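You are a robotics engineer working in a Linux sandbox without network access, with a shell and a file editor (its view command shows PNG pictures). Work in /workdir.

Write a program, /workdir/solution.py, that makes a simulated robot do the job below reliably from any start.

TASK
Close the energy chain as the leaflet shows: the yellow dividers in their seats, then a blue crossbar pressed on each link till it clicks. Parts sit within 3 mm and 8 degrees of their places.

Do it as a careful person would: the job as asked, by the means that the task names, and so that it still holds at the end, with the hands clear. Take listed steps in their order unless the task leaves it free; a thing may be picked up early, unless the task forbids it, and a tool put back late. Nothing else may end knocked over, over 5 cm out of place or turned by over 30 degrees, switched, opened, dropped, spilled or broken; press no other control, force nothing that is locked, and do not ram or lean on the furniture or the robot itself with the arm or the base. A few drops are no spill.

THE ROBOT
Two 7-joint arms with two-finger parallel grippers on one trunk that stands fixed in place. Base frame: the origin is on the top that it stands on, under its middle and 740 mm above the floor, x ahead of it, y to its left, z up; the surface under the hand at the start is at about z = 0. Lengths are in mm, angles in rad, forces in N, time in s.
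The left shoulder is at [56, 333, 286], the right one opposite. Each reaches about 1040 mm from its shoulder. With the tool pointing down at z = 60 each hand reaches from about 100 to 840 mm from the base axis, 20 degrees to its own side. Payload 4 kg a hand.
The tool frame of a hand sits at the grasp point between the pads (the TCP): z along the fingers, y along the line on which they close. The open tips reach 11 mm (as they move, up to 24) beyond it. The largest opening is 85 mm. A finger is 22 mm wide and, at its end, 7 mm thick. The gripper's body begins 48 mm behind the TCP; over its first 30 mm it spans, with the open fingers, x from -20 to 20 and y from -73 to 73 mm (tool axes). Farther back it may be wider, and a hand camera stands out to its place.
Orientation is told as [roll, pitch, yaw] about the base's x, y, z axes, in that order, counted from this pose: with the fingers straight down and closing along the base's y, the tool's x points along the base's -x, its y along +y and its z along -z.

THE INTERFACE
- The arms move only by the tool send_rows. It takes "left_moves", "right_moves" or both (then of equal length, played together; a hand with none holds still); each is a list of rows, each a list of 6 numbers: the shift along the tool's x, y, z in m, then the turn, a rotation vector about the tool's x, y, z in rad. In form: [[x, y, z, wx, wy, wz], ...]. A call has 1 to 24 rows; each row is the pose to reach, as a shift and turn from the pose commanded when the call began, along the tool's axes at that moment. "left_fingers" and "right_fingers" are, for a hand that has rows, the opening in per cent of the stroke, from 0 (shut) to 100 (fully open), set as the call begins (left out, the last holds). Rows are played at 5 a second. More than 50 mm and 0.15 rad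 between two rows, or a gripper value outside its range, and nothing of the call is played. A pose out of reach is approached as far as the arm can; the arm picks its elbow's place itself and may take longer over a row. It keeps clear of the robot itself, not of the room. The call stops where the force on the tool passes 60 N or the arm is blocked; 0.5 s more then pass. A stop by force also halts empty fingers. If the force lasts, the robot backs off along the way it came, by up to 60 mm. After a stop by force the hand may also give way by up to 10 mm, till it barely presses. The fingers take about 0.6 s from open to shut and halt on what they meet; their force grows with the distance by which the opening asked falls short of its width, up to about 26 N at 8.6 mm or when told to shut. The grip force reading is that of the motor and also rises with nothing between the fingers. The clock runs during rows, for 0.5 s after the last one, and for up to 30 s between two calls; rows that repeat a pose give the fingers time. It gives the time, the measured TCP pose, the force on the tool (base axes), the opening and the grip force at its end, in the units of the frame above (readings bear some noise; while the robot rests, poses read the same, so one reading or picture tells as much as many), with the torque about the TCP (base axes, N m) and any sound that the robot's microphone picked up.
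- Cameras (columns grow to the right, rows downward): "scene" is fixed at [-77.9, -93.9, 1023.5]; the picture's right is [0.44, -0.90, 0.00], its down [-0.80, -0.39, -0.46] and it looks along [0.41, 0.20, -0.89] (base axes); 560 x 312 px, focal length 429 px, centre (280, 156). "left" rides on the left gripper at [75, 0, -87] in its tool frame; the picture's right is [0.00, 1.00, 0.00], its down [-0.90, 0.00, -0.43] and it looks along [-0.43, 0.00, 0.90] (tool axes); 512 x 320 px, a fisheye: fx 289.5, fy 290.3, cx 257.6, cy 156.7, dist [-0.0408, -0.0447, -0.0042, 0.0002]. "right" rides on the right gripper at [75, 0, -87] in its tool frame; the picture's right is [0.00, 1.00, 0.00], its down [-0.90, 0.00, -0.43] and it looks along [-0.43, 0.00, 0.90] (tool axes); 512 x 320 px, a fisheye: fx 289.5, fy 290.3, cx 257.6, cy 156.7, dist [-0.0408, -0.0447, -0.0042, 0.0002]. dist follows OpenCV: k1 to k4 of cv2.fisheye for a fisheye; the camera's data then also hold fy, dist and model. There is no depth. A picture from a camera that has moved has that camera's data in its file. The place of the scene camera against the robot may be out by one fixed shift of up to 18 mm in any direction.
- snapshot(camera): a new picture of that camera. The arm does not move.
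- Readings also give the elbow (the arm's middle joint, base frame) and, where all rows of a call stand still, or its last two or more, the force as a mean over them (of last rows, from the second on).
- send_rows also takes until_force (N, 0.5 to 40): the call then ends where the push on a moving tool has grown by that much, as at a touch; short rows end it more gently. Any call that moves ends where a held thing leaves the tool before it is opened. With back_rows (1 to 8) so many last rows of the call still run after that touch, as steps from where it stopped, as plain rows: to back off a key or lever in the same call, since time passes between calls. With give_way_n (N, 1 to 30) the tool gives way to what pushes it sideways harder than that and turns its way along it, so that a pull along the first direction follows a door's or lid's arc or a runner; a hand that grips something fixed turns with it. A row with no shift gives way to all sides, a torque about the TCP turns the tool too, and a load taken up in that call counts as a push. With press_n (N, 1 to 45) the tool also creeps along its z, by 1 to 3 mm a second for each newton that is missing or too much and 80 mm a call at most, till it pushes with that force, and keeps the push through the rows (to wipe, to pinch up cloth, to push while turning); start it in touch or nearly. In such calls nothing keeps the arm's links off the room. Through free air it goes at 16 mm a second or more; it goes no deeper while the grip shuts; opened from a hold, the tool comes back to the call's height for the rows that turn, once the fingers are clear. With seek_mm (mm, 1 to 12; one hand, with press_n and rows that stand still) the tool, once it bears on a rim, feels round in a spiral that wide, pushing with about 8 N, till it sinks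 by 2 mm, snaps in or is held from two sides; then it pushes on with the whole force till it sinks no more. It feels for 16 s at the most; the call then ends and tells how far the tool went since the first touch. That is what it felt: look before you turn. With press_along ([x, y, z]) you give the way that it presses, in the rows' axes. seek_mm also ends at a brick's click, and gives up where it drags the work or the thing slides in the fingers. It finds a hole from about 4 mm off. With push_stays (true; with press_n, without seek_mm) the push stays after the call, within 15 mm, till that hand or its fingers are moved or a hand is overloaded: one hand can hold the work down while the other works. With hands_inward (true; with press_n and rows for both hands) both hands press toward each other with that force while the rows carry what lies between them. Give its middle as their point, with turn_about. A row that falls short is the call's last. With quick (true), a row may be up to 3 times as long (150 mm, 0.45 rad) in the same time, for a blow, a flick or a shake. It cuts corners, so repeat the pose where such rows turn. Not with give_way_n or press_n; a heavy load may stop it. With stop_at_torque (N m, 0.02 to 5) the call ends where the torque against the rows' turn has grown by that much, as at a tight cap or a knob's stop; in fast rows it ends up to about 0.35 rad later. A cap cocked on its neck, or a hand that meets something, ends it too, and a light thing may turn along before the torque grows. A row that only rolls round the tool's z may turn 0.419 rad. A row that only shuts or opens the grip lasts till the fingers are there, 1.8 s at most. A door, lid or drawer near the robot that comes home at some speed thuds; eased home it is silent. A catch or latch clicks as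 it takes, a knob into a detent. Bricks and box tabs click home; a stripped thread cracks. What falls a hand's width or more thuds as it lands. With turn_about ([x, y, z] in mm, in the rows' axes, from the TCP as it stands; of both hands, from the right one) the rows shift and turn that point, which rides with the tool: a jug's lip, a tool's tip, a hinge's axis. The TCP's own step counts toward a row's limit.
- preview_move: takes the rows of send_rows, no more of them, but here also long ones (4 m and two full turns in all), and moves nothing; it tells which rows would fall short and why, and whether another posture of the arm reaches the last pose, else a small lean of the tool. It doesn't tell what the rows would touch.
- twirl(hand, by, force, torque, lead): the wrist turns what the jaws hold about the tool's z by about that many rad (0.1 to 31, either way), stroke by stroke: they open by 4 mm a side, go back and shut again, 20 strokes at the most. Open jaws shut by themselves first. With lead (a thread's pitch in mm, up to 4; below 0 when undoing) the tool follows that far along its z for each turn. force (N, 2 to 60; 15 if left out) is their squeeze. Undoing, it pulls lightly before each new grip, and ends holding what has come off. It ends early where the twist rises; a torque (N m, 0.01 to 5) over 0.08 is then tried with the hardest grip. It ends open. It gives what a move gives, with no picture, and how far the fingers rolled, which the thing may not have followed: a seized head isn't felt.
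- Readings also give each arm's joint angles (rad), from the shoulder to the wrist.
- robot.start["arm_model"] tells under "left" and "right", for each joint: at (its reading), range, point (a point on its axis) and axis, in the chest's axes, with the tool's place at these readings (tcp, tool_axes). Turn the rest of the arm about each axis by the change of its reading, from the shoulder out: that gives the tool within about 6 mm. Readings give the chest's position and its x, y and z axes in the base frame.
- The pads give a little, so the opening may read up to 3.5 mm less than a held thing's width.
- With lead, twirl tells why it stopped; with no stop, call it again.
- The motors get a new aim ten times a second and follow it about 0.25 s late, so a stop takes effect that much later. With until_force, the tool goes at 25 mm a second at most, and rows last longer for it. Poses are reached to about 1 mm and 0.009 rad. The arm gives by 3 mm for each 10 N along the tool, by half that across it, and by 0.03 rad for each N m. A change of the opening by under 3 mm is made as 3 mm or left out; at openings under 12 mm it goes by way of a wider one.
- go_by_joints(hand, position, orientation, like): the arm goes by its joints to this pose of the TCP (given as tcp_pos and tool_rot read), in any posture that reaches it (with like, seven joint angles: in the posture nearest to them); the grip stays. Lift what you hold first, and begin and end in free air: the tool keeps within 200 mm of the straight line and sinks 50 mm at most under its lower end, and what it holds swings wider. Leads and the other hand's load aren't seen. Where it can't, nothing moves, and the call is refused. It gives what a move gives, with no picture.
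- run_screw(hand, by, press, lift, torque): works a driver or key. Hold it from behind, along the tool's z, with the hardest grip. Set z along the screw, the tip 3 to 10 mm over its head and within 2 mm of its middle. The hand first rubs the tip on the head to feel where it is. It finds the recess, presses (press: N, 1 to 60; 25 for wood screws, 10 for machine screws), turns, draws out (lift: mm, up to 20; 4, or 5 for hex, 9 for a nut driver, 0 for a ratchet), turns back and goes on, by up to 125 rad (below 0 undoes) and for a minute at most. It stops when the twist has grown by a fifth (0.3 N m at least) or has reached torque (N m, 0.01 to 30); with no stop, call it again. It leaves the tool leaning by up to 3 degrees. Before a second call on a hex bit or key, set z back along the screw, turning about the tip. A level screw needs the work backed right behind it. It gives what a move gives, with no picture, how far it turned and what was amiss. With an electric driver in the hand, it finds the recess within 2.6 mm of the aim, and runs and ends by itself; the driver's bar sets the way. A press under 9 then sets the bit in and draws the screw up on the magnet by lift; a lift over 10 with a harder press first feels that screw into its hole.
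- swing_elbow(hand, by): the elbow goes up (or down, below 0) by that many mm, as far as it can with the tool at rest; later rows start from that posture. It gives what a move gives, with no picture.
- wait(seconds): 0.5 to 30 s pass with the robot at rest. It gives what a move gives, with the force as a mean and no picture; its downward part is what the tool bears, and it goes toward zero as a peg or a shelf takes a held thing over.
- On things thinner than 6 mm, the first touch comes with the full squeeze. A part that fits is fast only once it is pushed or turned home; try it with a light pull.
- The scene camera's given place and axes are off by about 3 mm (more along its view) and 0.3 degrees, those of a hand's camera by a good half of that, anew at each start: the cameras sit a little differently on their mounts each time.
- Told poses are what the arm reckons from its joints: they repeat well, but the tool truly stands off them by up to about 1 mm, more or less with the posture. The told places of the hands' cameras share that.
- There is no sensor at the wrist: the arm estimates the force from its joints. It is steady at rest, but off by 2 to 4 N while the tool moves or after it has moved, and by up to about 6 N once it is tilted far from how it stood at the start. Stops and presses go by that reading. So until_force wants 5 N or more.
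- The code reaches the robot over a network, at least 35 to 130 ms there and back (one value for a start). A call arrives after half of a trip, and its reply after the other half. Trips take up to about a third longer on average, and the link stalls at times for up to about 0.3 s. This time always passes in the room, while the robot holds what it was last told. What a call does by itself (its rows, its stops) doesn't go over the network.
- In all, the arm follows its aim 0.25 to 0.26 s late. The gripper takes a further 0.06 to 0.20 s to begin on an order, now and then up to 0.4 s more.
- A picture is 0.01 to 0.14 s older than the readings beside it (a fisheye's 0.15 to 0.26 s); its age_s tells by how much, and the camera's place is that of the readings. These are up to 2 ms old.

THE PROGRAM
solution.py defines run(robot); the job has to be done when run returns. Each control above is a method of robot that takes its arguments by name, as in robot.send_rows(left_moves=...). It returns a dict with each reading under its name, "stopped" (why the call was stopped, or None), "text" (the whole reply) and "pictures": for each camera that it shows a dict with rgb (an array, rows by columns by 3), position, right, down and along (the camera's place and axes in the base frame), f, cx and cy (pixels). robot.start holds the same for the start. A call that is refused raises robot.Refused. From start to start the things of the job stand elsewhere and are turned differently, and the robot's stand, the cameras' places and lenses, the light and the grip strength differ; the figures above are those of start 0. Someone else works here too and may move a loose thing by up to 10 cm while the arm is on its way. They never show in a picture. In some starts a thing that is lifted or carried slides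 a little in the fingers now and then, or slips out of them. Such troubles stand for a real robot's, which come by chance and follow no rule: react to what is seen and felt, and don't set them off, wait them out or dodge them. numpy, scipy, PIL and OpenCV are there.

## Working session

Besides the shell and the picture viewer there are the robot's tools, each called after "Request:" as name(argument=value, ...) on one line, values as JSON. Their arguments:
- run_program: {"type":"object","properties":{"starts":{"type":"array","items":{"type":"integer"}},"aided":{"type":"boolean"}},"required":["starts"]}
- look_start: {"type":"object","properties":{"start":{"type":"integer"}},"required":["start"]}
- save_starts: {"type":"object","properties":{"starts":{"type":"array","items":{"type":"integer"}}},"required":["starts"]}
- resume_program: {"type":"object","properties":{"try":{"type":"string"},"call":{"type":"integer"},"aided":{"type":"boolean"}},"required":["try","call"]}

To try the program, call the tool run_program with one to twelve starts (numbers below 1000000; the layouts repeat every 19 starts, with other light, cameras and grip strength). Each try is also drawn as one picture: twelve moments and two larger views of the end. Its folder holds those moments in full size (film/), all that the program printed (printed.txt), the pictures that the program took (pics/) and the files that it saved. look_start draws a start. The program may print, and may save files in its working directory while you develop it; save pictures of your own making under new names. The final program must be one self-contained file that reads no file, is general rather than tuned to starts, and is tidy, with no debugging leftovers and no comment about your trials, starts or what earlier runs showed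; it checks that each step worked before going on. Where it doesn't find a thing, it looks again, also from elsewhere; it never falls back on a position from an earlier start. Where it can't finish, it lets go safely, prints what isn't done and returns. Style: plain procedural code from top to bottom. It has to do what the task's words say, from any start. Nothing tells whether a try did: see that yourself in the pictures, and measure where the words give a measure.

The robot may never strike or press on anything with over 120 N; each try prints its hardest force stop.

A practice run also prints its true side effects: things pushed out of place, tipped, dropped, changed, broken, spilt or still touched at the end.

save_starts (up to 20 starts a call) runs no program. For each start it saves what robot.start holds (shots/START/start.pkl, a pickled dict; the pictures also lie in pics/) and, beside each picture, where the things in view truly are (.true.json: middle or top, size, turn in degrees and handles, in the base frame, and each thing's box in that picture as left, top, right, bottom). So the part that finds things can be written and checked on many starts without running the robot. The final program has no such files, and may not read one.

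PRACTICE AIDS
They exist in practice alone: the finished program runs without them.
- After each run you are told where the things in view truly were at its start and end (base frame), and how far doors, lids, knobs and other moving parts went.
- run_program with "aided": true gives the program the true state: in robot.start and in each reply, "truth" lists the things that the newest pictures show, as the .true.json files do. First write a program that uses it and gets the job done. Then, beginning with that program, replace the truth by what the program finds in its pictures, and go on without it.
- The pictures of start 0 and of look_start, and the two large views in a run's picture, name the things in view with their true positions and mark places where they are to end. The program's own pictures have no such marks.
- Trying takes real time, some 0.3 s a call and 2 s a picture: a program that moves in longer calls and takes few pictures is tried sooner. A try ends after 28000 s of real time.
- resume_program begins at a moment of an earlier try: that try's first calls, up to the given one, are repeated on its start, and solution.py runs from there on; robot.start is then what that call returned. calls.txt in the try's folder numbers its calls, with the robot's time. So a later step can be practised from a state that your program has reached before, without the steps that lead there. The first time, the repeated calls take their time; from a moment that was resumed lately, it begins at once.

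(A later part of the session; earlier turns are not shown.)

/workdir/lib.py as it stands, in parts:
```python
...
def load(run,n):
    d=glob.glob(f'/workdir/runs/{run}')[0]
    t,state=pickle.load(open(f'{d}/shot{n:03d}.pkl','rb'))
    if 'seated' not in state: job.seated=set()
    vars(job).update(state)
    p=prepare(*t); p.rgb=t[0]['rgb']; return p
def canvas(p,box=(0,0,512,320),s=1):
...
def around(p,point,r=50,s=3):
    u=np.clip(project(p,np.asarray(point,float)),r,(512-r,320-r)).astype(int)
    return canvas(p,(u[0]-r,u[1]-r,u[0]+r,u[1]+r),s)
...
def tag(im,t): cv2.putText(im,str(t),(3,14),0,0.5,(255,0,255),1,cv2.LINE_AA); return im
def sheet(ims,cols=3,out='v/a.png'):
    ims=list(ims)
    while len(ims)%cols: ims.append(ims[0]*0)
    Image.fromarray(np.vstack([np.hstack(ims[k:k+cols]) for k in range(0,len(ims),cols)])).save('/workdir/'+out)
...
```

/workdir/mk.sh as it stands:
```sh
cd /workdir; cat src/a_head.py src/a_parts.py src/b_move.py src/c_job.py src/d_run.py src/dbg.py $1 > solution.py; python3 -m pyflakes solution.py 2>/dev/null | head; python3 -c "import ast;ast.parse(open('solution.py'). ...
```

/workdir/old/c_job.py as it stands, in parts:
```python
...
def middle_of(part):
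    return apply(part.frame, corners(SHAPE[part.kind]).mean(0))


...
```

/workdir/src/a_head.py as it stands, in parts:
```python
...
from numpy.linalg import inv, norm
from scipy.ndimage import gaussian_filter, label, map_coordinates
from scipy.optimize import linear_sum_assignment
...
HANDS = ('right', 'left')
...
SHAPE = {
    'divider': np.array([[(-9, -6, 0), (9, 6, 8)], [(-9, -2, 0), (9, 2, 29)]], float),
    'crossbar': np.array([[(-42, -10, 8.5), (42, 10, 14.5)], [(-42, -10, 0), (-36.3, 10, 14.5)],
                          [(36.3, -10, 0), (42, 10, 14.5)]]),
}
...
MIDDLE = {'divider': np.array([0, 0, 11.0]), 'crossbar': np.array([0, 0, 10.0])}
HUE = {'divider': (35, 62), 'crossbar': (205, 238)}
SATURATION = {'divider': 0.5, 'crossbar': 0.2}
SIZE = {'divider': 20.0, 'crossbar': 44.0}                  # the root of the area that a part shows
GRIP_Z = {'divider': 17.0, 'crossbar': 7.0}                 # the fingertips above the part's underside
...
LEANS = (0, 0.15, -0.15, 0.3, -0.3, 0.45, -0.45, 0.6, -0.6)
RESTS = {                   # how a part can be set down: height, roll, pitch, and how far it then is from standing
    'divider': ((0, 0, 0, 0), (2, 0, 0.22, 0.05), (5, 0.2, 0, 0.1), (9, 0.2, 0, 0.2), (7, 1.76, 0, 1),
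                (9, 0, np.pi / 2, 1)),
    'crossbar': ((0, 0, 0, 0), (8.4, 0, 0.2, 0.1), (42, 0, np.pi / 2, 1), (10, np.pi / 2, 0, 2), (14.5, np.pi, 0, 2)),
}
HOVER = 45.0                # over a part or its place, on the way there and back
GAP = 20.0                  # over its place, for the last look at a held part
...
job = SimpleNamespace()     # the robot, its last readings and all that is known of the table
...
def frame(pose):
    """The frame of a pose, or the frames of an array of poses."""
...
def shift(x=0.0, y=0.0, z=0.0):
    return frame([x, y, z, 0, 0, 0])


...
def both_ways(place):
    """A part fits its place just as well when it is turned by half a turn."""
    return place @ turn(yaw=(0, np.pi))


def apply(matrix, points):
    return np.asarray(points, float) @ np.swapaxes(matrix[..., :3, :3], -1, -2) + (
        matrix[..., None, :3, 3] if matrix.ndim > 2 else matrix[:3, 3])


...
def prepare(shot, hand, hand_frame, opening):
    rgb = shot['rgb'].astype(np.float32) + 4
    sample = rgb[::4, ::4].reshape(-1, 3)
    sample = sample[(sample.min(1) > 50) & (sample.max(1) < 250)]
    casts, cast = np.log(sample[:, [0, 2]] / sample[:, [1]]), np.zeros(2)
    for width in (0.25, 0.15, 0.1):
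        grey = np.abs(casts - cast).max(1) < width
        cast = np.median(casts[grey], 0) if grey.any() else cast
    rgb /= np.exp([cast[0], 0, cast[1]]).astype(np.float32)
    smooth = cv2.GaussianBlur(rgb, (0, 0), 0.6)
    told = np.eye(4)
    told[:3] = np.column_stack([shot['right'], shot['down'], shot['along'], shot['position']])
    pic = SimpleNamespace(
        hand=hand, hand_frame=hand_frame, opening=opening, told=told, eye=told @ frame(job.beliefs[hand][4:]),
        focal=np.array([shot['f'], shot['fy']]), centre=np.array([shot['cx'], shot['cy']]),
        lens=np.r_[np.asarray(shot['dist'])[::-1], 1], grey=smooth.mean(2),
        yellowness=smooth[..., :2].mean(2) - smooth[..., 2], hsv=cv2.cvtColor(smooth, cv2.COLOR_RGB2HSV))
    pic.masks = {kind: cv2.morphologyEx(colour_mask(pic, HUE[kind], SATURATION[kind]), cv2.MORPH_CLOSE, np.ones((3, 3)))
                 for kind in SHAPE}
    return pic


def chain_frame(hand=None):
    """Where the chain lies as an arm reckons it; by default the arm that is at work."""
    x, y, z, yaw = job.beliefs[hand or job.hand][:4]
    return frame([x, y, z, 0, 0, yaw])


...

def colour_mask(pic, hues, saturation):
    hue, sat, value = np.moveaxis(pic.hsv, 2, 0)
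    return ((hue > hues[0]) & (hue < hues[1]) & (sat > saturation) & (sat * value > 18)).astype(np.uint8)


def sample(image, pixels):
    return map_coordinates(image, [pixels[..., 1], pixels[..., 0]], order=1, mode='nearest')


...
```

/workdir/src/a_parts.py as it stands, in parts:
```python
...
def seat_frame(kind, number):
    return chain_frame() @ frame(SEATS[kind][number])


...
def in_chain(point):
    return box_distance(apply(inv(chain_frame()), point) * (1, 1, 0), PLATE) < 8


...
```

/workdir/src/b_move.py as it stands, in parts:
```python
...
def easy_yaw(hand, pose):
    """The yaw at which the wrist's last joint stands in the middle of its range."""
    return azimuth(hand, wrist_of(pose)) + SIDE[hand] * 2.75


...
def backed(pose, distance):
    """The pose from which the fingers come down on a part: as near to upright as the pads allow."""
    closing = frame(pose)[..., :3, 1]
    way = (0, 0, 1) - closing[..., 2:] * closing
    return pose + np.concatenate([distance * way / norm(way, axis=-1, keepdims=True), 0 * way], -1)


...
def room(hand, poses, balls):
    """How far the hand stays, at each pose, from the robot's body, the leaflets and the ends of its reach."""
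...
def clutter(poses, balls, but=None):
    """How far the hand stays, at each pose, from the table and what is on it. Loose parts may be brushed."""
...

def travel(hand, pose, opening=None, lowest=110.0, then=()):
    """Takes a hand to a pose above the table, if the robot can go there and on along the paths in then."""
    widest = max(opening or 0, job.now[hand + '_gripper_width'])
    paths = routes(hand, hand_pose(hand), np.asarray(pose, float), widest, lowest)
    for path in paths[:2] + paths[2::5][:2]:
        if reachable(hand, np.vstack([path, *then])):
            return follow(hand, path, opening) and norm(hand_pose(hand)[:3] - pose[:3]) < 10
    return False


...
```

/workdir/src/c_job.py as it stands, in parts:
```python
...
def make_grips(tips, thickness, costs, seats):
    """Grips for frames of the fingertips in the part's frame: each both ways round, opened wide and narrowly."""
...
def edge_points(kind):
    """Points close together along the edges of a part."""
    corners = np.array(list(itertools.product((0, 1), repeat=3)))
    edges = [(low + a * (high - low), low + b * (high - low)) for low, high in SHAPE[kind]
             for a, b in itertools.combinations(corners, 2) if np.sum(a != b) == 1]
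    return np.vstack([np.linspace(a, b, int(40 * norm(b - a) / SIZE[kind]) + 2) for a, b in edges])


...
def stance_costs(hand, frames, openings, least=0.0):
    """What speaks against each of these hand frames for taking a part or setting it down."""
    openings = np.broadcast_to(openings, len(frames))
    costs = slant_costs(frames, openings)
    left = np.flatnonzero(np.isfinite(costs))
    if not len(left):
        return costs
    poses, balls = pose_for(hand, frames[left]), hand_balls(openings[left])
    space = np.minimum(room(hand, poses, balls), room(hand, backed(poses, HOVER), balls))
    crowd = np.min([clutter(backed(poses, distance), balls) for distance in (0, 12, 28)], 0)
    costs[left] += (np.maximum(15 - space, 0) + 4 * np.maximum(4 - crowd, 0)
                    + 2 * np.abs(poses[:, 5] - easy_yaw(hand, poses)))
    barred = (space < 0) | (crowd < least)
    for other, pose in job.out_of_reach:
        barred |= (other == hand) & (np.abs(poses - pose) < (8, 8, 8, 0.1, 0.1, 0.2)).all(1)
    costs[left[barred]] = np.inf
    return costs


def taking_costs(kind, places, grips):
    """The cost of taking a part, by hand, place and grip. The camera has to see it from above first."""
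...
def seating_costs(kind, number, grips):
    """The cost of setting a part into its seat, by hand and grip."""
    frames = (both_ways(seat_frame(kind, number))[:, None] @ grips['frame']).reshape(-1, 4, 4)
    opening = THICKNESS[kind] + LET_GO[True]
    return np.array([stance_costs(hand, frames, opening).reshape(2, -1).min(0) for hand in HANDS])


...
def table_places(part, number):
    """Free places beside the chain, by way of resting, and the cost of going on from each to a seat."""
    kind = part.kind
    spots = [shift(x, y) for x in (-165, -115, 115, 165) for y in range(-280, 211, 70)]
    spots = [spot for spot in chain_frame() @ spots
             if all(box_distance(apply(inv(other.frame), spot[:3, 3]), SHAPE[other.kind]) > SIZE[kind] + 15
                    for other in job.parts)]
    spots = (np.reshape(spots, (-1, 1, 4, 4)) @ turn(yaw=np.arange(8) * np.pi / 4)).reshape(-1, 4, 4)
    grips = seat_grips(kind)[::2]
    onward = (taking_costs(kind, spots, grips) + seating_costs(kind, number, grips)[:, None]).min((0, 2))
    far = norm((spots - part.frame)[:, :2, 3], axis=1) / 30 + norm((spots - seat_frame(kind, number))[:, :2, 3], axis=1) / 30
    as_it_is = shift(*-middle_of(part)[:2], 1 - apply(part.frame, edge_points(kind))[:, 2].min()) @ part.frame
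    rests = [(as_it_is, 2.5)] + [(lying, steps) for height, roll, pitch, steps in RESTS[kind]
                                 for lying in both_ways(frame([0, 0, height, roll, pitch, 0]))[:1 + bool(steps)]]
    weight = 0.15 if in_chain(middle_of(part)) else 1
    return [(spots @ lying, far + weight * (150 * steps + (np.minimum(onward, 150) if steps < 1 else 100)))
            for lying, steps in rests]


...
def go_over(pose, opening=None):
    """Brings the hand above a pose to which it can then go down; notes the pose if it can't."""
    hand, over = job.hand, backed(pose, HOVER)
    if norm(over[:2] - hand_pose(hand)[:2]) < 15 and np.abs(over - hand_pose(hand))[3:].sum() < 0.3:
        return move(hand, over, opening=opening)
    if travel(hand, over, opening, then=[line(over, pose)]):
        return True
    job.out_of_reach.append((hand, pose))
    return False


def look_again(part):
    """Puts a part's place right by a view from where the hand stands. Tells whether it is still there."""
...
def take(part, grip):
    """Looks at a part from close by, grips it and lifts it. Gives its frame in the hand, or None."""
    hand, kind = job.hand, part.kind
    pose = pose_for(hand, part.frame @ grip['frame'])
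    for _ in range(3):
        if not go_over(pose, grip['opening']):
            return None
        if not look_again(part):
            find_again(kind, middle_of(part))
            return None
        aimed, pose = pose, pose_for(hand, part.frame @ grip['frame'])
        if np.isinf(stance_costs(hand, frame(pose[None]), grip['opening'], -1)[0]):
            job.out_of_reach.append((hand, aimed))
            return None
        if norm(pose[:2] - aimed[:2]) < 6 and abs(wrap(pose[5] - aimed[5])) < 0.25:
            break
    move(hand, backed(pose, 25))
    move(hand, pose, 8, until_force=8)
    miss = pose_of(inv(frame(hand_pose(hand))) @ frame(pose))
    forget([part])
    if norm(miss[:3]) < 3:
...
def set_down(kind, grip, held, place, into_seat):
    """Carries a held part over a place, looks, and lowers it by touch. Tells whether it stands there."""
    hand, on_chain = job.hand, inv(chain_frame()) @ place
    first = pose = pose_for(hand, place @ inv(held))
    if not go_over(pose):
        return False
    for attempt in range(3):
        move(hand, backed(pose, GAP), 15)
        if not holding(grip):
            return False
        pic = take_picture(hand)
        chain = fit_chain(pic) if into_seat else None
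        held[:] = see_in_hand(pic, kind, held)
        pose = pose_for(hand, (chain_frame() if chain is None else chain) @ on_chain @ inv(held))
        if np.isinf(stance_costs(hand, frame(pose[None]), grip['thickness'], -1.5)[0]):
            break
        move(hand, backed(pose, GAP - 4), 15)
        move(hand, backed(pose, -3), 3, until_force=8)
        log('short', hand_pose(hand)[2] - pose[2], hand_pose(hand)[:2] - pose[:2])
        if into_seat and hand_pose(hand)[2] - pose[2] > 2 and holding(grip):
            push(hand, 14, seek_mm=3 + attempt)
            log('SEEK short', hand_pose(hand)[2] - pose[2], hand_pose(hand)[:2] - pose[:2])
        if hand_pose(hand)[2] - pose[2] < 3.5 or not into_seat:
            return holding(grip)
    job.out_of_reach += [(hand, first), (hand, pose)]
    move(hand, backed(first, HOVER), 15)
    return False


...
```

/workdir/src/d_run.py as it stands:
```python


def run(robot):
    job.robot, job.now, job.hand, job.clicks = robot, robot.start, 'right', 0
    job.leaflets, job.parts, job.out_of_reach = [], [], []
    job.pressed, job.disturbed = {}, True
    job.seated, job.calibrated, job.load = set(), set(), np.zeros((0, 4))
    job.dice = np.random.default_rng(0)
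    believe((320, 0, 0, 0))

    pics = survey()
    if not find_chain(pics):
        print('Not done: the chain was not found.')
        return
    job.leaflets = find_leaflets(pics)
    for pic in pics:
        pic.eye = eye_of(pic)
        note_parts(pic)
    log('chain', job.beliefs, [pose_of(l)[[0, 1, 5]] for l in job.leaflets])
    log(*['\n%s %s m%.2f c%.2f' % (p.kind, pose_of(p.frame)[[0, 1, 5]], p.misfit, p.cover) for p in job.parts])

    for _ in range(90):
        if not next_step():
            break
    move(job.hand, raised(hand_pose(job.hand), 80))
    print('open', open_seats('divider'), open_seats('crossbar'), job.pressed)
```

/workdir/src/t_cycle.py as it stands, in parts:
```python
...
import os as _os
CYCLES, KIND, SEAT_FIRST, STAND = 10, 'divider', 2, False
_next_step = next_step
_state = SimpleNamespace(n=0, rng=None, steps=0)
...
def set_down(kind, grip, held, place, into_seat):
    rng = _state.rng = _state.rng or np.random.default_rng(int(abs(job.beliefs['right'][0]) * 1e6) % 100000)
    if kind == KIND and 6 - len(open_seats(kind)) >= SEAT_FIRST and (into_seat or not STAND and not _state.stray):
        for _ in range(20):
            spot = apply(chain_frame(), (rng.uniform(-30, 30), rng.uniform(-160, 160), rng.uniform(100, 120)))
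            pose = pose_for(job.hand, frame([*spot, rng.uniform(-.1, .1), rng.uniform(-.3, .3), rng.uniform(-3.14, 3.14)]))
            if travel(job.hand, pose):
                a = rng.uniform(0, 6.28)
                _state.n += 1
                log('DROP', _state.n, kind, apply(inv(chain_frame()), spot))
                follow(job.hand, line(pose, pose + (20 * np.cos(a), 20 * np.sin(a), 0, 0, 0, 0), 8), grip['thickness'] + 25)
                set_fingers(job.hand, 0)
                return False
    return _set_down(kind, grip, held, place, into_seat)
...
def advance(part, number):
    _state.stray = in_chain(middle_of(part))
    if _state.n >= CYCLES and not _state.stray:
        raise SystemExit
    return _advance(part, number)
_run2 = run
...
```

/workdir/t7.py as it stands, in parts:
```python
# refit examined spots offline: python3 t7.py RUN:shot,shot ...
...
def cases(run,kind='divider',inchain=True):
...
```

```bash
cd /workdir && python3 t7.py 014_start0:29,36 014_start1:61,135,147 013_start12:41 2>&1 | cut -c1-200 | tail -12
python3 - <<'E'
import re
s=open('/workdir/src/a_head.py').read()
s=s.replace('''    pic.masks = {kind: cv2.morphologyEx(colour_mask(pic, HUE[kind], SATURATION[kind]), cv2.MORPH_CLOSE, np.ones((3, 3)))
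                 for kind in SHAPE}
    return pic
''','''    pic.masks = part_masks(pic)
    return pic


def colour_mask(pic, hues, saturation):
    hue, sat, value = np.moveaxis(pic.hsv, 2, 0)
    return ((hue > hues[0]) & (hue < hues[1]) & (sat > saturation) & (sat * value > 18)).astype(np.uint8)


def part_masks(pic):
    """Where each kind of part shows. Yellow turns pale in the glare, and brown in the orange cable's shade."""
    yellow, blue, value = colour_mask(pic, (35, 62), 0.5), colour_mask(pic, (205, 238), 0.2), pic.hsv[..., 2]
    nearly = colour_mask(pic, (35, 66), 0.3) & (value > 240) | colour_mask(pic, (24, 62), 0.72) & (value < 135)
    for _ in range(20):
        yellow |= cv2.dilate(yellow, None) & nearly
    return {kind: cv2.morphologyEx(mask, cv2.MORPH_CLOSE, np.ones((3, 3))) for kind, mask in zip(SHAPE, (yellow, blue))}
''')
s=s.replace('''def colour_mask(pic, hues, saturation):
    hue, sat, value = np.moveaxis(pic.hsv, 2, 0)
    return ((hue > hues[0]) & (hue < hues[1]) & (sat > saturation) & (sat * value > 18)).astype(np.uint8)


def sample(''','def sample(')
s=s.replace('''HUE = {'divider': (35, 62), 'crossbar': (205, 238)}
SATURATION = {'divider': 0.5, 'crossbar': 0.2}
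''','')
s=s.replace('import gaussian_filter, label','import label')
open('/workdir/src/a_head.py','w').write(s)
E
echo; python3 t7.py 014_start0:29,36 014_start1:61,135,147 014_start0:99 2>&1 | cut -c1-200 | tail -12
```

```text
014_start0 29 lying divider 84 [327.27  53.87   7.07] (array([325.17,  54.73,   6.23,   0.01,  -0.03,   1.62]), 0.3910077102204923, 0.7824267782426778, 0.9484126984126984)
lying divider 82 [323.21  54.85  29.08] (array([325.15,  54.16,   5.66,   0.01,   0.01,   1.61]), 1.0251192779231584, 0.7932489451476793, 0.9404761904761905)
014_start0 36 lying divider 519 [296.32 158.41  19.51] (array([304.29, 158.65,  15.59,   0.  ,  -0.85,  -0.02]), 0.43737409188948145, 1.0, 0.9007936507936508)
014_start1 61 lying divider 196 [323.64  -4.35  18.16] (array([323.84,  -7.82,   4.84,  -0.07,  -0.02,  -1.13]), 1.2942928066211528, 0.7681159420289855, 0.8214285714285714)
014_start1 135 lying divider 108 [322.9  208.06   8.85] (array([320.21, 208.42,  12.48,   0.17,  -0.05,  -1.25]), 0.9404549022117178, 0.6804979253112033, 0.9563492063492064)
lying divider 84 [316.15 207.01  26.98] (array([320.49, 207.88,   5.18,   0.07,  -0.01,  -1.23]), 1.0773250231101135, 0.7389380530973452, 0.8968253968253969)
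014_start1 147 lying divider 97 [288.88 293.    36.28] (array([296.16, 294.82,  13.08,  -0.26,  -0.03,   1.56]), 0.18298950166732972, 1.0, 0.49206349206349204)
013_start12 41 Traceback (most recent call last):
  File "/workdir/t7.py", line 20, in <module>
    t=time.time(); print(run,n,end=' '); parts=lying_parts(pics,'divider',C[n])
                                                                          ~^^^
KeyError: 41

014_start0 29 lying divider 364 [324.68  54.7   17.33] (array([325.13,  54.66,   5.65,   0.01,  -0.  ,   1.61]), 0.5724866205060669, 0.961864406779661, 0.9365079365079365)
014_start0 36 lying divider 520 [296.33 158.39  19.49] (array([304.31, 158.65,  15.62,   0.  ,  -0.85,  -0.02]), 0.43711407195289004, 1.0, 0.9007936507936508)
014_start1 61 lying divider 354 [324.24  -4.67  16.88] (array([324.3 ,  -7.46,   4.83,  -0.04,  -0.02,  -1.11]), 0.7302453808913864, 0.9902439024390244, 0.8134920634920635)
014_start1 135 lying divider 444 [319.63 207.29  16.57] (array([319.94, 207.64,   6.36,   0.05,  -0.02,  -1.22]), 0.7635892503173523, 0.9912663755458515, 0.9087301587301587)
014_start1 147 lying divider 97 [288.88 293.    36.28] (array([296.16, 294.82,  13.08,  -0.26,  -0.03,   1.56]), 0.18298950166732972, 1.0, 0.49206349206349204)
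014_start0 99 lying divider 411 [206.97 174.57   6.82] (array([195.46, 175.23,   7.08,  -1.8 ,  -0.04,  -1.56]), 0.4535854750692477, 1.0, 1.0)
```

View /workdir/v/a.png

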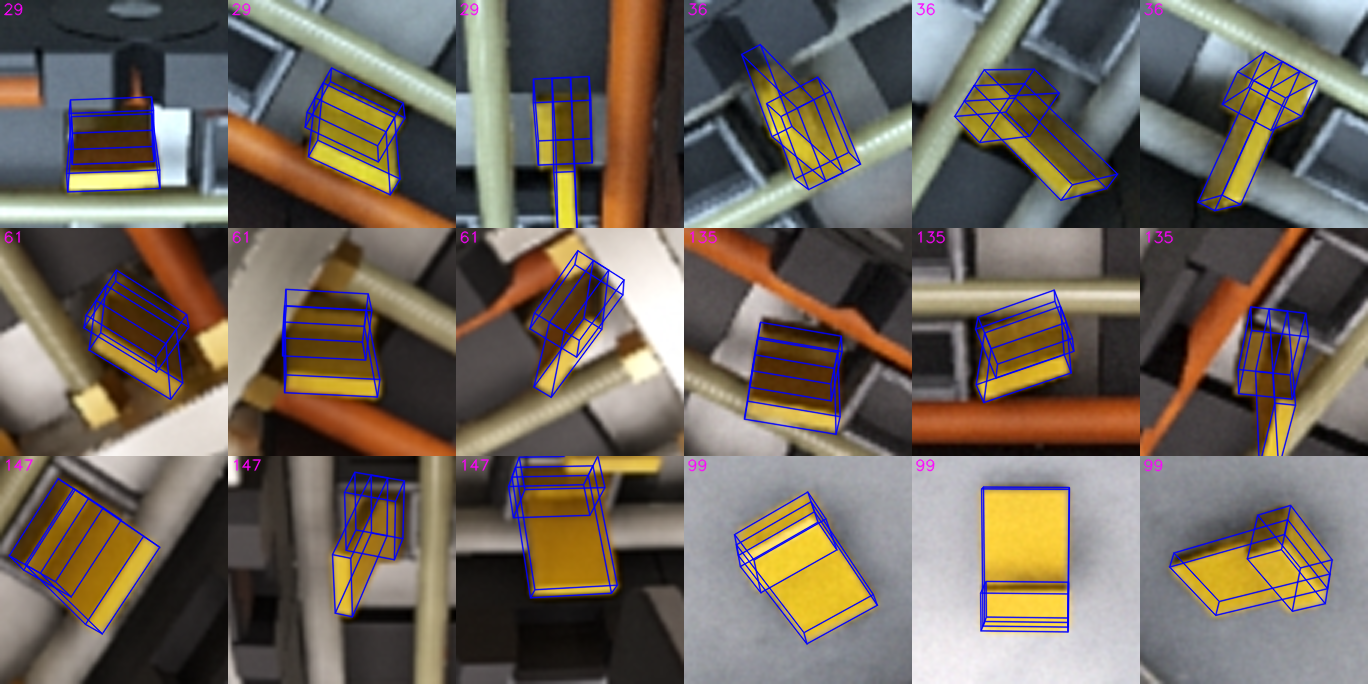

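```bash
cd /workdir && python3 - <<'E'
def sub(f,a,b):
    s=open('/workdir/src/'+f).read(); assert s.count(a)==1,(f,a,s.count(a)); open('/workdir/src/'+f,'w').write(s.replace(a,b))
sub('a_head.py','''RESTS = {                   # how a part can be set down: height, roll, pitch, and how far it then is from standing
    'divider': ((0, 0, 0, 0), (2, 0, 0.22, 0.05), (5, 0.2, 0, 0.1), (9, 0.2, 0, 0.2), (7, 1.76, 0, 1),
                (9, 0, np.pi / 2, 1)),
    'crossbar': ((0, 0, 0, 0), (8.4, 0, 0.2, 0.1), (42, 0, np.pi / 2, 1), (10, np.pi / 2, 0, 2), (14.5, np.pi, 0, 2)),
}
''','''RESTS = {                   # how a part can be set down: z, roll, pitch, yaw, and the regrips from there to standing
    'divider': ((0, 0, 0, 0, 0), (2, 0, 0.22, 0, 0.05), (5, 0.2, 0, 0, 0.1), (9, 0.2, 0, 0, 0.2),
                (7, 1.76, 0, np.pi / 2, 1), (9, 0, np.pi / 2, 0, 1)),
    'crossbar': ((0, 0, 0, 0, 0), (8.4, 0, 0.2, 0, 0.1), (42, 0, np.pi / 2, 0, 1), (10, np.pi / 2, 0, 0, 2),
                 (14.5, np.pi, 0, 0, 2)),
}
CRUISE = 110.0              # the least height at which a hand crosses the table
''')
sub('b_move.py','opening=None, lowest=110.0, then=()','opening=None, lowest=CRUISE, then=()')
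sub('c_job.py','''    space = np.minimum(room(hand, poses, balls), room(hand, backed(poses, HOVER), balls))
    crowd = np.min([clutter(backed(poses, distance), balls) for distance in (0, 12, 28)], 0)
    costs[left] += (np.maximum(15 - space, 0) + 4 * np.maximum(4 - crowd, 0)
                    + 2 * np.abs(poses[:, 5] - easy_yaw(hand, poses)))
    barred = (space < 0) | (crowd < least)
    for other, pose in job.out_of_reach:
        barred |= (other == hand) & (np.abs(poses - pose) < (8, 8, 8, 0.1, 0.1, 0.2)).all(1)
    costs[left[barred]] = np.inf
    return costs
''','''    over = backed(poses, HOVER)
    over[:, 2] = np.maximum(over[:, 2], CRUISE)
    space = np.minimum(room(hand, poses, balls), room(hand, over, balls))
    crowd = np.min([clutter(backed(poses, distance), balls) for distance in (0, 12, 28)], 0)
    costs[left] += (np.maximum(15 + 100 * (1 - frames[left, 2, 2]) - space, 0) + 4 * np.maximum(4 - crowd, 0)
                    + 2 * np.abs(poses[:, 5] - easy_yaw(hand, poses)))
    costs[left[(space < 0) | (crowd < least)]] = np.inf
    for pose in job.failed[hand]:
        apart = np.abs((poses - pose) / (8, 8, 8, 0.1, 0.1, 0.2)).max(1)
        costs[left] += np.where(apart < 1, np.inf, 30 * (apart < 4))
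    return costs
''')
sub('c_job.py','''    onward = (taking_costs(kind, spots, grips) + seating_costs(kind, number, grips)[:, None]).min((0, 2))
    far = norm((spots - part.frame)[:, :2, 3], axis=1) / 30 + norm((spots - seat_frame(kind, number))[:, :2, 3], axis=1) / 30
    as_it_is = shift(*-middle_of(part)[:2], 1 - apply(part.frame, edge_points(kind))[:, 2].min()) @ part.frame
    rests = [(as_it_is, 2.5)] + [(lying, steps) for height, roll, pitch, steps in RESTS[kind]
                                 for lying in both_ways(frame([0, 0, height, roll, pitch, 0]))[:1 + bool(steps)]]
    weight = 0.15 if in_chain(middle_of(part)) else 1
    return [(spots @ lying, far + weight * (150 * steps + (np.minimum(onward, 150) if steps < 1 else 100)))
            for lying, steps in rests]
''','''    standing = (taking_costs(kind, spots, grips) + seating_costs(kind, number, grips)[:, None]).min((0, 2))
    leaning = taking_costs(kind, spots, make_grips(frame([[0, 0, 12, 0, 0.85, 0]]), 20, 50, False)[::2]).min((0, 2))
    far = sum(norm((spots - end)[:, :2, 3], axis=1) for end in (part.frame, seat_frame(kind, number))) / 30
    as_it_is = shift(*-middle_of(part)[:2], 1 - apply(part.frame, edge_points(kind))[:, 2].min()) @ part.frame
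    rests = [(as_it_is, 2.5)] + [(lying, regrips) for *pose, regrips in RESTS[kind]
                                 for lying in both_ways(frame([0, 0, *pose]))[:1 + bool(regrips)]]
    weight = 0.15 if in_chain(middle_of(part)) else 1
    return [(spots @ lying, far + weight * 150 * regrips + np.minimum(standing if regrips < 1 else leaning + 20, 200))
            for lying, regrips in rests]
''')
s=open('/workdir/src/c_job.py').read()
s=s.replace('job.out_of_reach.append((hand, pose))','job.failed[hand].append(pose)').replace('job.out_of_reach.append((hand, aimed))','job.failed[hand].append(aimed)').replace('job.out_of_reach += [(hand, first), (hand, pose)]','job.failed[hand] += [first, pose]')
s=s.replace('''        if not look_again(part):
            find_again''','''        if not look_again(part):
            job.failed[hand].append(pose)
            find_again''')
open('/workdir/src/c_job.py','w').write(s)
sub('d_run.py','job.leaflets, job.parts, job.out_of_reach = [], [], []','job.leaflets, job.parts, job.failed = [], [], {hand: [] for hand in HANDS}')
sub('d_run.py','range(90)','range(150)')
sub('../lib.py',"    vars(job).update(state)\n","    job.failed={h:[] for h in HANDS}\n    vars(job).update(state)\n")
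E
grep -n out_of_reach src/*.py; grep -n "weight" src/c_job.py
```

```text
201:    for depth, weight in ((1, 150), (2.5, 50), (4.5, 20)):
203:        costs += weight * (np.minimum(slopes, 1) ** 2).sum(0)
307:    weight = 0.15 if in_chain(middle_of(part)) else 1
308:    return [(spots @ lying, far + weight * 150 * regrips + np.minimum(standing if regrips < 1 else leaning + 20, 200))
```

```bash
cd /workdir && python3 - <<'E'
s=open('/workdir/src/t_cycle.py').read()
s=s.replace("10, 'divider', 2, False","6, 'divider', 2, True").replace("spot = apply(chain_frame(), (rng.uniform(-30, 30),","spot = apply(chain_frame(), (rng.uniform(-30, 30) + rng.choice([0, 0, 100, -100]),")
s=s.replace("""    if _state.n >= CYCLES and not _state.stray:
        raise SystemExit
""","")
s=s.replace("    if kind == KIND and 6","    if _state.n < CYCLES and kind == KIND and 6")
open('/workdir/src/t_cycle.py','w').write(s)
E
sh mk.sh src/t_cycle.py
```

```text
(no output)
```

Request:
run_program(starts=[15,16])

```text
start 15: the program ran to its end; ended at 5056 s after 2801 calls; force stops 2, the hardest at 68 N; side effects: none; picture: runs/016_start15/film.png
truly, at the start (base frame, mm): chain divider middle [446.0, 267.0, 15.0], turned -143.0 degrees; chain divider middle [139.0, -150.0, 15.0], turned 44.0 degrees; chain divider middle [439.0, 158.0, 15.0], turned -129.0 degrees; chain divider middle [176.0, 144.0, 15.0], turned -59.0 degrees; chain divider middle [141.0, 208.0, 15.0], turned -169.0 degrees; chain divider middle [142.0, -196.0, 15.0], turned -83.0 degrees; crossbar middle [375.0, 325.0, 8.0], turned -136.0 degrees; crossbar middle [156.0, 15.0, 8.0], turned -119.0 degrees; crossbar middle [251.0, 358.0, 8.0], turned 87.0 degrees; crossbar middle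 [432.0, -108.0, 8.0], turned 176.0 degrees; crossbar middle [359.0, -109.0, 8.0], turned 4.0 degrees; crossbar middle [260.0, -151.0, 8.0], turned 108.0 degrees; cone dish middle [460.0, 526.0, 11.0], turned -90.0 degrees; energy chain leaflet middle [579.0, 105.0, 133.0], turned -90.0 degrees; thumb nut middle [425.0, 633.0, 10.0], turned -90.0 degrees; cone dish middle [325.0, 526.0, 11.0], turned -90.0 degrees
truly, at the end (base frame, mm): chain divider middle [247.0, 132.0, 28.0], turned 90.0 degrees; chain divider middle [273.0, 132.0, 28.0], turned 90.0 degrees; chain divider middle [273.0, 243.0, 28.0], turned -90.0 degrees; chain divider middle [247.0, 243.0, 28.0], turned -90.0 degrees; chain divider middle [260.0, -56.0, 11.0], turned -88.0 degrees; chain divider middle [273.0, 22.0, 28.0], turned -90.0 degrees; crossbar middle [378.0, 327.0, 8.0], turned -138.0 degrees; crossbar middle [156.0, 15.0, 8.0], turned -119.0 degrees; crossbar middle [251.0, 358.0, 8.0], turned 87.0 degrees; crossbar middle [432.0, -108.0, 8.0], turned 176.0 degrees; crossbar middle [359.0, -109.0, 8.0], turned 4.0 degrees; crossbar middle [260.0, -151.0, 8.0], turned 108.0 degrees; tension spring middle [330.0, -255.0, 12.0], turned -90.0 degrees; spacer bush middle [260.0, -255.0, 8.0], turned -90.0 degrees; spacer bush middle [205.0, -255.0, 8.0], turned -90.0 degrees; tension spring middle [385.0, -255.0, 12.0], turned -90.0 degrees
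open [5] [0, 1, 2, 3, 4, 5] {}

start 16: the program ran to its end; ended at 2023 s after 1378 calls; force stops 0; side effects: none; picture: runs/016_start16/film.png
truly, at the start (base frame, mm): chain divider middle [161.0, 102.0, 15.0], turned 67.0 degrees; chain divider middle [202.0, -57.0, 15.0], turned 61.0 degrees; chain divider middle [489.0, 438.0, 15.0], turned 102.0 degrees; chain divider middle [546.0, -101.0, 15.0], turned 103.0 degrees; chain divider middle [246.0, 434.0, 15.0], turned -44.0 degrees; chain divider middle [323.0, -77.0, 15.0], turned 174.0 degrees; crossbar middle [446.0, 331.0, 8.0], turned -162.0 degrees; crossbar middle [341.0, 456.0, 8.0], turned -15.0 degrees; crossbar middle [458.0, 96.0, 8.0], turned -19.0 degrees; crossbar middle [424.0, -134.0, 8.0], turned 25.0 degrees; crossbar middle [453.0, -20.0, 8.0], turned 90.0 degrees; crossbar middle [178.0, 63.0, 8.0], turned -90.0 degrees; cone dish middle [510.0, 576.0, 11.0], turned -90.0 degrees; energy chain leaflet middle [630.0, 155.0, 133.0], turned -90.0 degrees; tension spring middle [380.0, -205.0, 12.0], turned -90.0 degrees; cone dish middle [375.0, 576.0, 11.0], turned -90.0 degrees
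truly, at the end (base frame, mm): chain divider middle [323.0, 293.0, 28.0], turned 90.0 degrees; chain divider middle [323.0, 182.0, 28.0], turned 90.0 degrees; chain divider middle [323.0, 73.0, 28.0], turned 90.0 degrees; chain divider middle [297.0, 73.0, 28.0], turned 90.0 degrees; chain divider middle [297.0, 182.0, 28.0], turned -90.0 degrees; chain divider middle [297.0, 293.0, 28.0], turned -90.0 degrees; crossbar middle [310.0, 238.0, 43.0], turned -90.0 degrees; crossbar middle [310.0, 73.0, 43.0], turned -90.0 degrees; crossbar middle [310.0, 128.0, 43.0], turned -90.0 degrees; crossbar middle [310.0, 18.0, 43.0], turned 90.0 degrees; crossbar middle [310.0, 293.0, 43.0], turned 90.0 degrees; crossbar middle [310.0, 183.0, 43.0], turned 90.0 degrees; spacer bush middle [310.0, -205.0, 8.0], turned -90.0 degrees; spacer bush middle [255.0, -205.0, 8.0], turned -90.0 degrees; tension spring middle [380.0, -205.0, 12.0], turned -90.0 degrees; steel tension disc middle [403.0, -423.0, 38.0], turned -90.0 degrees
open [] [] {0: True, 1: True, 2: True, 3: True, 4: True, 5: True}
```

```bash
cd /workdir; sh mk.sh; python3 ev2.py 016_start16 | cut -c1-170; python3 ev2.py 016_start15 | cut -c1-170 | head -70
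```

```text
== 016_start16

  @6 d(157,101,-0 r0.0 p-0.0) R lean-0.0 sk0.0 th4 c0 w4 seat rel ok
  @12 d(322,-78,-0 r0.0 p-0.0) R lean-0.0 sk0.0 th4 c0 w4 seat rel ok
  @15 d(245,432,-0 r0.0 p-0.0) L lean-0.3 sk0.0 th4 c0 w4 seat
DROP1 LOST s
  @25 d(322,154,10 r1.3 p0.0) none DRAG bad@28(n809 m1.0 c1.0)
  @28 d(324,137,10 r-1.3 p0.1) none DRAG
  @31 d(324,164,10 r1.4 p0.0) none DRAG
  @34 d(323,152,9 r-1.2 p-0.0) L lean0.4 sk0.5 th2 c94 w0 MISS(z-0.5 w0 up1)
  @38 d(323,126,15 r-1.5 p0.0) R lean0.5 sk0.1 th9 c61 w0 MISS(z-0.3 w0 up0)
  @42 d(324,166,14 r1.5 p-0.2) none DRAG
  @45 d(323,138,10 r-1.3 p-0.0) none DRAG
  @48 d(323,166,11 r-1.5 p0.2) none DRAG
  @51 d(324,164,16 r1.7 p0.2) none DRAG
  @54 d(323,138,9 r-1.4 p-0.0) none DRAG
  @57 d(323,159,12 r-1.5 p0.1) none DRAG
  @60 d(322,159,11 r-1.4 p-0.0) none DRAG
  @63 d(325,162,13 r-1.5 p-0.1) none DRAG
  @66 d(323,161,8 r-1.2 p0.0) R lean-0.5 sk0.4 th2 c173 w0 MISS(z-0.2 w0 up0)
  @70 d(324,166,10 r1.3 p-0.1) none DRAG
  @73 d(324,138,9 r1.3 p0.0) none DRAG
  @76 d(323,167,11 r1.4 p-0.1) none DRAG
  @79 d(322,167,9 r-1.4 p0.0) none DRAG
  @82 d(324,168,14 r-1.5 p0.2) none DRAG
  @85 d(322,140,10 r1.3 p0.0) none DRAG
  @88 d(322,167,9 r1.4 p-0.2) none DRAG
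  @91 d(322,158,10 r-1.4 p-0.0) none DRAG
  @94 d(322,158,10 r-1.4 p0.1) none DRAG
  @97 d(323,158,10 r1.3 p-0.0) none DRAG
  @100 d(322,158,11 r-1.4 p-0.0) none DRAG
  @103 d(322,158,11 r-1.3 p0.1) none DRAG
  @106 d(323,158,9 r1.3 p-0.1) none DRAG
  @109 d(324,158,14 r-1.5 p0.0) R lean0.6 sk0.1 th9 c122 w0 MISS(z-0.5 w0 up0)
  @113 d(323,153,10 r1.3 p-0.0) none DRAG
  @116 d(324,153,10 r-1.2 p0.1) L lean-0.5 sk0.5 th2 c96
  @117 d(322,153,10 r-1.2 p0.1) L lean0.6 sk0.7 th4 c149 w0 MISS(z0.3 w0 up0)
  @121 d(324,166,9 r1.3 p-0.0) none DRAG
  @124 d(324,150,14 r-1.6 p-0.1) R lean-0.5 sk0.1 th8 c59 w9 put(z7 r-1.8 p-0.0) rel
  @129 d(423,154,6 r-1.7 p-0.0) R lean0.9 sk0.0 th18 c15 w18 put(z5 r-0.2 p-0.0) rel
  @134 d(422,153,-0 r0.0 p0.0) R lean-0.0 sk0.0 th4 c0 w4 seat
DROP2 LOST s
  @141 d(411,195,9 r1.7 p-1.6) L lean0.7 sk0.0 th4 c15 w4 put(z2 r0.0 p-0.2) rel
  @146 d(424,223,-1 r-0.0 p-0.0) L lean-0.0 sk0.0 th4 c0 w4 seat
DROP3 LOST s
  @153 d(297,201,14 r-1.2 p0.9) L lean0.1 sk0.3 th30 c83 w0 MISS(z0.1 w0 up4)
  @157 d(297,200,15 r1.2 p-0.8) L lean-0.7 sk0.4 th10 c113 w10 put(z7 r1.8 p0.0) rel
  @162 d(423,224,6 r-1.7 p-0.1) L lean-0.6 sk0.0 th18 c15 w18 put(z9 r-0.2 p-0.0) rel
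  @167 d(426,227,-0 r0.0 p0.0) L lean-0.0 sk0.0 th4 c0 w4 seat
DROP4 LOST s
  @174 d(200,-57,-0 r0.0 p-0.0) L lean-0.0 sk0.0 th4 c0 w4 seat
DROP5 LOST s
  @181 d(289,104,16 r0.3 p-0.8) L lean-0.2 sk0.0 th4 c0 w4 put(z2 r0.0 p-0.2) rel
  @186 d(422,158,-1 r-0.0 p0.0) L lean0.0 sk0.0 th4 c0 w4 seat
DROP6 LOST s
  @193 d(397,58,28 r3.1 p-0.0) L lean-0.6 sk0.0 th12 c15 w12 put(z9 r0.0 p1.6) rel
  @197 d(424,156,8 r-1.6 p1.5) L lean-0.7 sk0.0 th4 c15 w4 put(z2 r0.0 p0.2) rel
  @201 d(423,156,-1 r0.0 p-0.0) L lean-0.0 sk0.0 th4 c0 w4 seat rel ok
  @204 d(202,34,8 r0.3 p1.5) L lean0.4 sk0.0 th4 c55
  @204 d(202,34,8 r0.3 p1.5) L lean-0.1 sk0.0 th4 c15 w4 put(z2 r0.0 p0.2) put(z2 r0.0 p0.2) put(z2 r0.0 p0.2) rel
  @208 d(144,-125,-0 r-0.0 p-0.0) L lean0.0 sk0.0 th4 c0 w4 seat rel ok
  @211 d(488,436,-0 r0.0 p-0.0) L lean-0.0 sk0.0 th4 c0 w4 seat rel ok
  @214 d(547,-103,-0 r0.0 p-0.0) L lean-0.1 sk0.0 th4 c0 w4 seat rel ok ok ok ok ok ok ok ok ok ok ok ok ok
  @223 c(454,-21,-0 r0.0 p-0.0) L lean-0.0 sk0.0 th20 c0 w20 seat rel ok P-0/1
  @226 c(446,331,-0 r0.0 p-0.0) L lean-0.0 sk0.0 th20 c0 w20 seat rel ok P-0/1
  @229 c(177,62,-0 r0.0 p-0.0) L lean-0.0 sk0.0 th20 c0
  @229 c(177,62,-0 r0.0 p-0.0) L lean-0.0 sk0.0 th20 c0 w20 seat rel ok P-0/1
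  @232 c(341,456,-0 r0.0 p-0.0) L lean-0.0 sk0.0 th20 c0 w20 seat LOST s
  @239 c(457,96,-0 r0.0 p-0.0) L lean-0.0 sk0.0 th20 c0 w20 seat rel ok P-0/1
  @242 c(432,288,-0 r0.1 p-0.0) L lean-0.0 sk0.0 th20 c0 w20 seat rel ok P-0/1
  @245 c(424,-133,-0 r0.0 p-0.0) L lean-0.0 sk0.0 th20 c0 w20 seat rel ok P-0/1
== 016_start15

  @6 d(439,161,0 r0.0 p-0.0) R lean-0.0 sk0.0 th4 c0 w4 seat rel ok
  @12 d(173,149,0 r0.0 p-0.0) R lean-0.0 sk0.0 th4 c0 w4 seat rel ok
  @15 d(142,209,0 r0.0 p-0.0) R lean-0.0 sk0.0 th4 c0 w4 seat
DROP1 LOST s
  @22 d(90,260,7 r1.8 p0.0) R lean-0.4 sk0.0 th18 c15 w18 put(z7 r1.8 p0.0) rel
  @27 d(376,107,7 r1.8 p0.1) R lean0.8 sk0.0 th18 c15 w18 put(z9 r0.2 p-0.0) rel
  @32 d(375,32,-0 r0.0 p-0.0) R lean0.0 sk0.0 th4 c0 w4 seat
DROP2 LOST s
  @39 d(380,214,8 r-3.1 p-1.6) R lean-0.5 sk0.0 th4 c15 w4 put(z2 r0.0 p-0.2) rel
  @44 d(377,175,-0 r-0.0 p-0.0) R lean0.0 sk0.0 th4 c0 w4 seat
DROP3 LOST s
  @51 d(109,271,6 r-1.6 p0.0) R lean-0.5 sk0.0 th18 c15 w18 put(z9 r-0.2 p-0.0) rel
  @56 d(376,244,-0 r0.0 p-0.0) R lean-0.0 sk0.0 th4 c0 w4 seat
DROP4 LOST s
  @63 d(332,306,9 r1.8 p0.4) L lean-0.8 sk0.0 th18 c65 w0 MISS(z-0.1 w0 up0)
  @70 d(340,311,8 r-1.8 p0.1) R lean0.1 sk0.0 th18 c15 w0 MISS(z-1.9 w0 up-1)
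  @74 d(376,308,8 r1.8 p0.1) L lean0.0 sk0.0 th18 c15 w18 put(z7 r1.8 p0.0) rel
  @79 d(376,245,6 r1.7 p-0.1) L lean0.7 sk0.0 th18 c15 w18 put(z9 r0.2 p-0.0) rel
  @84 d(377,242,-0 r0.0 p-0.0) L lean-0.0 sk0.0 th4 c0 w4 seat
DROP5 LOST s
  @91 d(250,-20,22 r3.0 p-1.3) L lean0.1 sk0.0 th12 c66 w12 put(z9 r0.5 p-1.6) rel
  @96 d(374,35,8 r2.1 p-1.6) L lean0.7 sk0.0 th4 c15 w4 put(z2 r0.0 p-0.2) rel
  @101 d(375,30,-0 r0.0 p-0.0) L lean0.0 sk0.0 th4 c0 w4 seat
DROP6 LOST s
  @108 d(273,-35,23 r-2.1 p-0.0) L lean0.3 sk0.6 th11 c93 w10 MISS(z-0.9 w0 up45) bad@112(n283 m1.1 c0.9)
  @112 d(275,-65,32 r2.7 p0.0) L lean0.3 sk0.4 th20 c187 DRAG bad@115(n319 m0.9 c0.9)
  @115 d(277,-66,33 r-2.7 p0.2) L lean0.2 sk0.7 th13 c139 w0 MISS(z0.1 w0 up0)
  @119 d(276,-65,33 r-2.7 p0.0) L lean-0.3 sk0.8 th5 c197 w0 MISS(z-0.5 w0 up0)
  @123 d(273,-56,6 r0.5 p0.1) none DRAG bad@126(n322 m1.1 c0.9)
  @126 d(276,-68,33 r2.6 p0.0) L lean-0.4 sk0.8 th3 c121 gone
  @130 d(275,-65,33 r-2.7 p0.0) R lean0.2 sk0.7 th4 c215 w0 MISS(z0.1 w0 up-0)
  @134 d(275,-51,11 r-1.4 p0.5) none DRAG bad@137(n459 m1.1 c1.0)
  @137 d(271,-53,8 r-0.8 p-0.4) none DRAG
  @140 d(276,-66,34 r2.6 p-0.0) R lean0.3 sk0.7 th12 c104 w0 MISS(z0.1 w0 up-0)
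  @144 d(274,-50,10 r-1.5 p0.5) none DRAG
  @147 d(270,-50,10 r1.4 p-0.0) none DRAG bad@150(n356 m1.2 c1.0)
  @150 d(270,-50,9 r1.0 p-0.0) none
  @150 d(270,-50,9 r1.0 p-0.0) none
  @150 d(135,-147,0 r0.0 p-0.0) L lean-0.0 sk0.0 th4 c0 w4 seat rel ok
  @153 d(447,266,0 r0.1 p-0.0) L lean-0.0 sk0.0 th4 c0 w4 seat rel ok
  @156 d(143,-196,-0 r0.0 p-0.0) L lean0.1 sk0.0 th4 c0 w4 seat rel ok
  @159 d(385,-311,0 r0.0 p-0.0) L lean0.1 sk0.0 th4 c0 gone bad@163(n283 m1.6 c0.8) s bad@169(n275 m1.7 c0.8) s
  @175 d(275,-76,18 r1.9 p0.4) none DRAG bad@178(n448 m0.9 c0.9)
  @178 d(272,-68,32 r-2.4 p-0.4) R lean-0.3 sk0.3 th11 c66 w0 MISS(z-0.5 w0 up0) bad@182(n303 m0.9 c1.0)
  @182 d(278,-57,18 r2.1 p-0.1) none DRAG bad@185(n440 m0.9 c0.9)
  @185 d(273,-67,33 r2.4 p0.1) R lean-0.3 sk0.1 th19 c54 w0 MISS(z0.6 w0 up-1)
  @189 d(270,-52,8 r-0.6 p0.1) none DRAG
  @192 d(269,-50,9 r0.9 p0.0) none
  @192 d(269,-50,9 r0.9 p0.0) none s s
  @201 d(273,-53,6 r-0.7 p0.2) none DRAG
  @204 d(270,-51,10 r-0.7 p-0.0) none DRAG
  @207 d(279,-55,13 r1.6 p0.1) none DRAG bad@210(n322 m0.9 c0.9)
  @210 d(269,-50,8 r1.0 p-0.1) none
  @210 d(269,-50,8 r1.0 p-0.1) none s s bad@219(n83 m0.7 c0.6)
  @219 d(273,-53,5 r-0.6 p0.3) none DRAG
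  @222 d(269,-50,9 r0.9 p0.0) none
  @222 d(269,-50,9 r0.9 p0.0) none s s
  @231 d(273,-55,8 r0.1 p0.4) R lean0.2 sk0.0 th4 c16 w0 MISS(z-0.1 w0 up-0)
  @235 d(269,-50,9 r-0.9 p-0.0) none DRAG
  @238 d(271,-48,10 r1.6 p-0.7) none DRAG
  @241 d(270,-55,8 r0.3 p-0.3) R lean0.1 sk0.3 th5 c54 w0 MISS(z-0.5 w0 up0)
  @245 d(279,-56,12 r-1.6 p-0.0) none DRAG
  @248 d(269,-51,10 r-0.7 p0.0) none DRAG
  @251 d(252,-59,12 r1.8 p-0.1) none
  @251 d(252,-59,12 r1.8 p-0.1) none s s
  @260 d(276,-56,21 r-2.1 p-0.1) none DRAG
  @263 d(276,-57,22 r2.2 p0.0) none DRAG bad@266(n380 m1.0 c1.0)
  @266 d(269,-50,9 r-0.8 p0.1) none DRAG
```

```bash
cd /workdir && grep -n -B6 -A2 "passed\|60 N\|blocked" runs/016_start15/log.txt | cut -c1-260 | head -40; grep -c . runs/016_start15/calls.txt; grep -o "cpu [0-9.]*" runs/016_start15/log.txt | tail -1;  grep -o "cpu [0-9.]*" runs/016_start16/log.txt | tail -1; ls runs/016_start15/shot*.pkl | wc -l; ls -l --time-style=full-iso runs/016_start1?/log.txt runs/015_start1?/log.txt runs/016_start1?/shot000.pkl
```

```text
1301-grip divider [276.05 -56.32  21.18  -2.11  -0.08   1.68] right [-0.23 -2.11 -0.08  1.68] 0.0 (4., 19., 0.) inf
1302-   #1246 send r t=2142.2 n=9 {'fingers': 0} [265.9 -55.2 101.2] [-0.0, 0.15, -0.0] F [-1.6 -0.6  1.1] w 0.0 34.3  
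1303-   #1247 send r t=2143.4 n=3  [265.2 -55.3  60.2] [0.0, 0.15, -0.0] F [-0.1  0.  -0.2] w 0.0 34.4  
1304-drag [265.48 -55.49  52.14   0.     0.15  -0.  ] [-22.     0.01   0.  ] 21.42
1305-   #1248 send r t=2145.2 n=6 {'press_n': 5} [265.2 -55.2  52.4] [0.0, 0.15, -0.0] F [-1.6 -0.5  0.9] w 0.0 34.4  
1306-   #1249 send r t=2148.2 n=11 {'press_n': 5} [249.  -55.1  43.5] [0.01, 0.14, -0.0] F [ 9.1 -2.6  7.3] w 0.0 34.4  
1307:   #1250 send r t=2149.3 n=3  [248.8 -55.5  43.5] [0.01, 0.14, -0.01] F [-1.5  1.4  1. ] w 0.0 34.8 STOP ['stops so far: 1, the hardest at 68 N', 'stopped in row 3 (right hand): the force on the tool passed its limit at 68 N (the readings are from after t
1308:   #1252 send r t=2150.7 n=19 {'fingers': 100} [250.1 -56.9  46.1] [-0.0, 0.14, -0.0] F [ 0.8 -0.3  7. ] w 41.7 1.2 STOP ['stops so far: 2, the hardest at 68 N', 'stopped in row 3 (right hand): the force on the tool passed its limit at 67 N (the readings 
1309-   #1254 send r t=2155.7 n=20 {'fingers': 100} [268.8 -55.8 107.4] [-0.01, 0.01, -1.98] F [-2.3  1.9 -0.2] w 85.2 0.2  ['stops so far: 2, the hardest at 68 N']
1310-   #1255 send r t=2156.9 n=3 {'fingers': 100} [266.  -56.8  95.9] [0.0, 0.0, -2.09] F [-0.6  0.6  0.7] w 85.2 0.0  ['stops so far: 2, the hardest at 68 N']
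2801
cpu 948.06
cpu 275.76
621
-rw-r--r-- 1 agent agent  33367 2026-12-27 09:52:05.930752791 +0000 runs/015_start13/log.txt
-rw-r--r-- 1 agent agent  51518 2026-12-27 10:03:45.444604662 +0000 runs/015_start14/log.txt
-rw-r--r-- 1 agent agent 285632 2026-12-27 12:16:36.527834944 +0000 runs/016_start15/log.txt
-rw-r--r-- 1 agent agent 493991 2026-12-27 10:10:06.949642885 +0000 runs/016_start15/shot000.pkl
-rw-r--r-- 1 agent agent 141434 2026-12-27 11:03:10.271649096 +0000 runs/016_start16/log.txt
-rw-r--r-- 1 agent agent 493991 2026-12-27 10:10:06.529371825 +0000 runs/016_start16/shot000.pkl
```

```bash
cd /workdir && cat > t6.py <<'E'
from lib import *
from t7 import cases
ims=[]
for run,ns in (('016_start16',(25,57,124)),('016_start15',(112,150,192))):
    C=dict(cases(run))
    for n in ns:
        for k in (n-2,n-1,n):
            p=load(run,k)
            ims.append(tag(around(p,C[n],58,2)[0],k))
sheet(ims,6)
E
python3 t6.py
```

```text
(no output)
```

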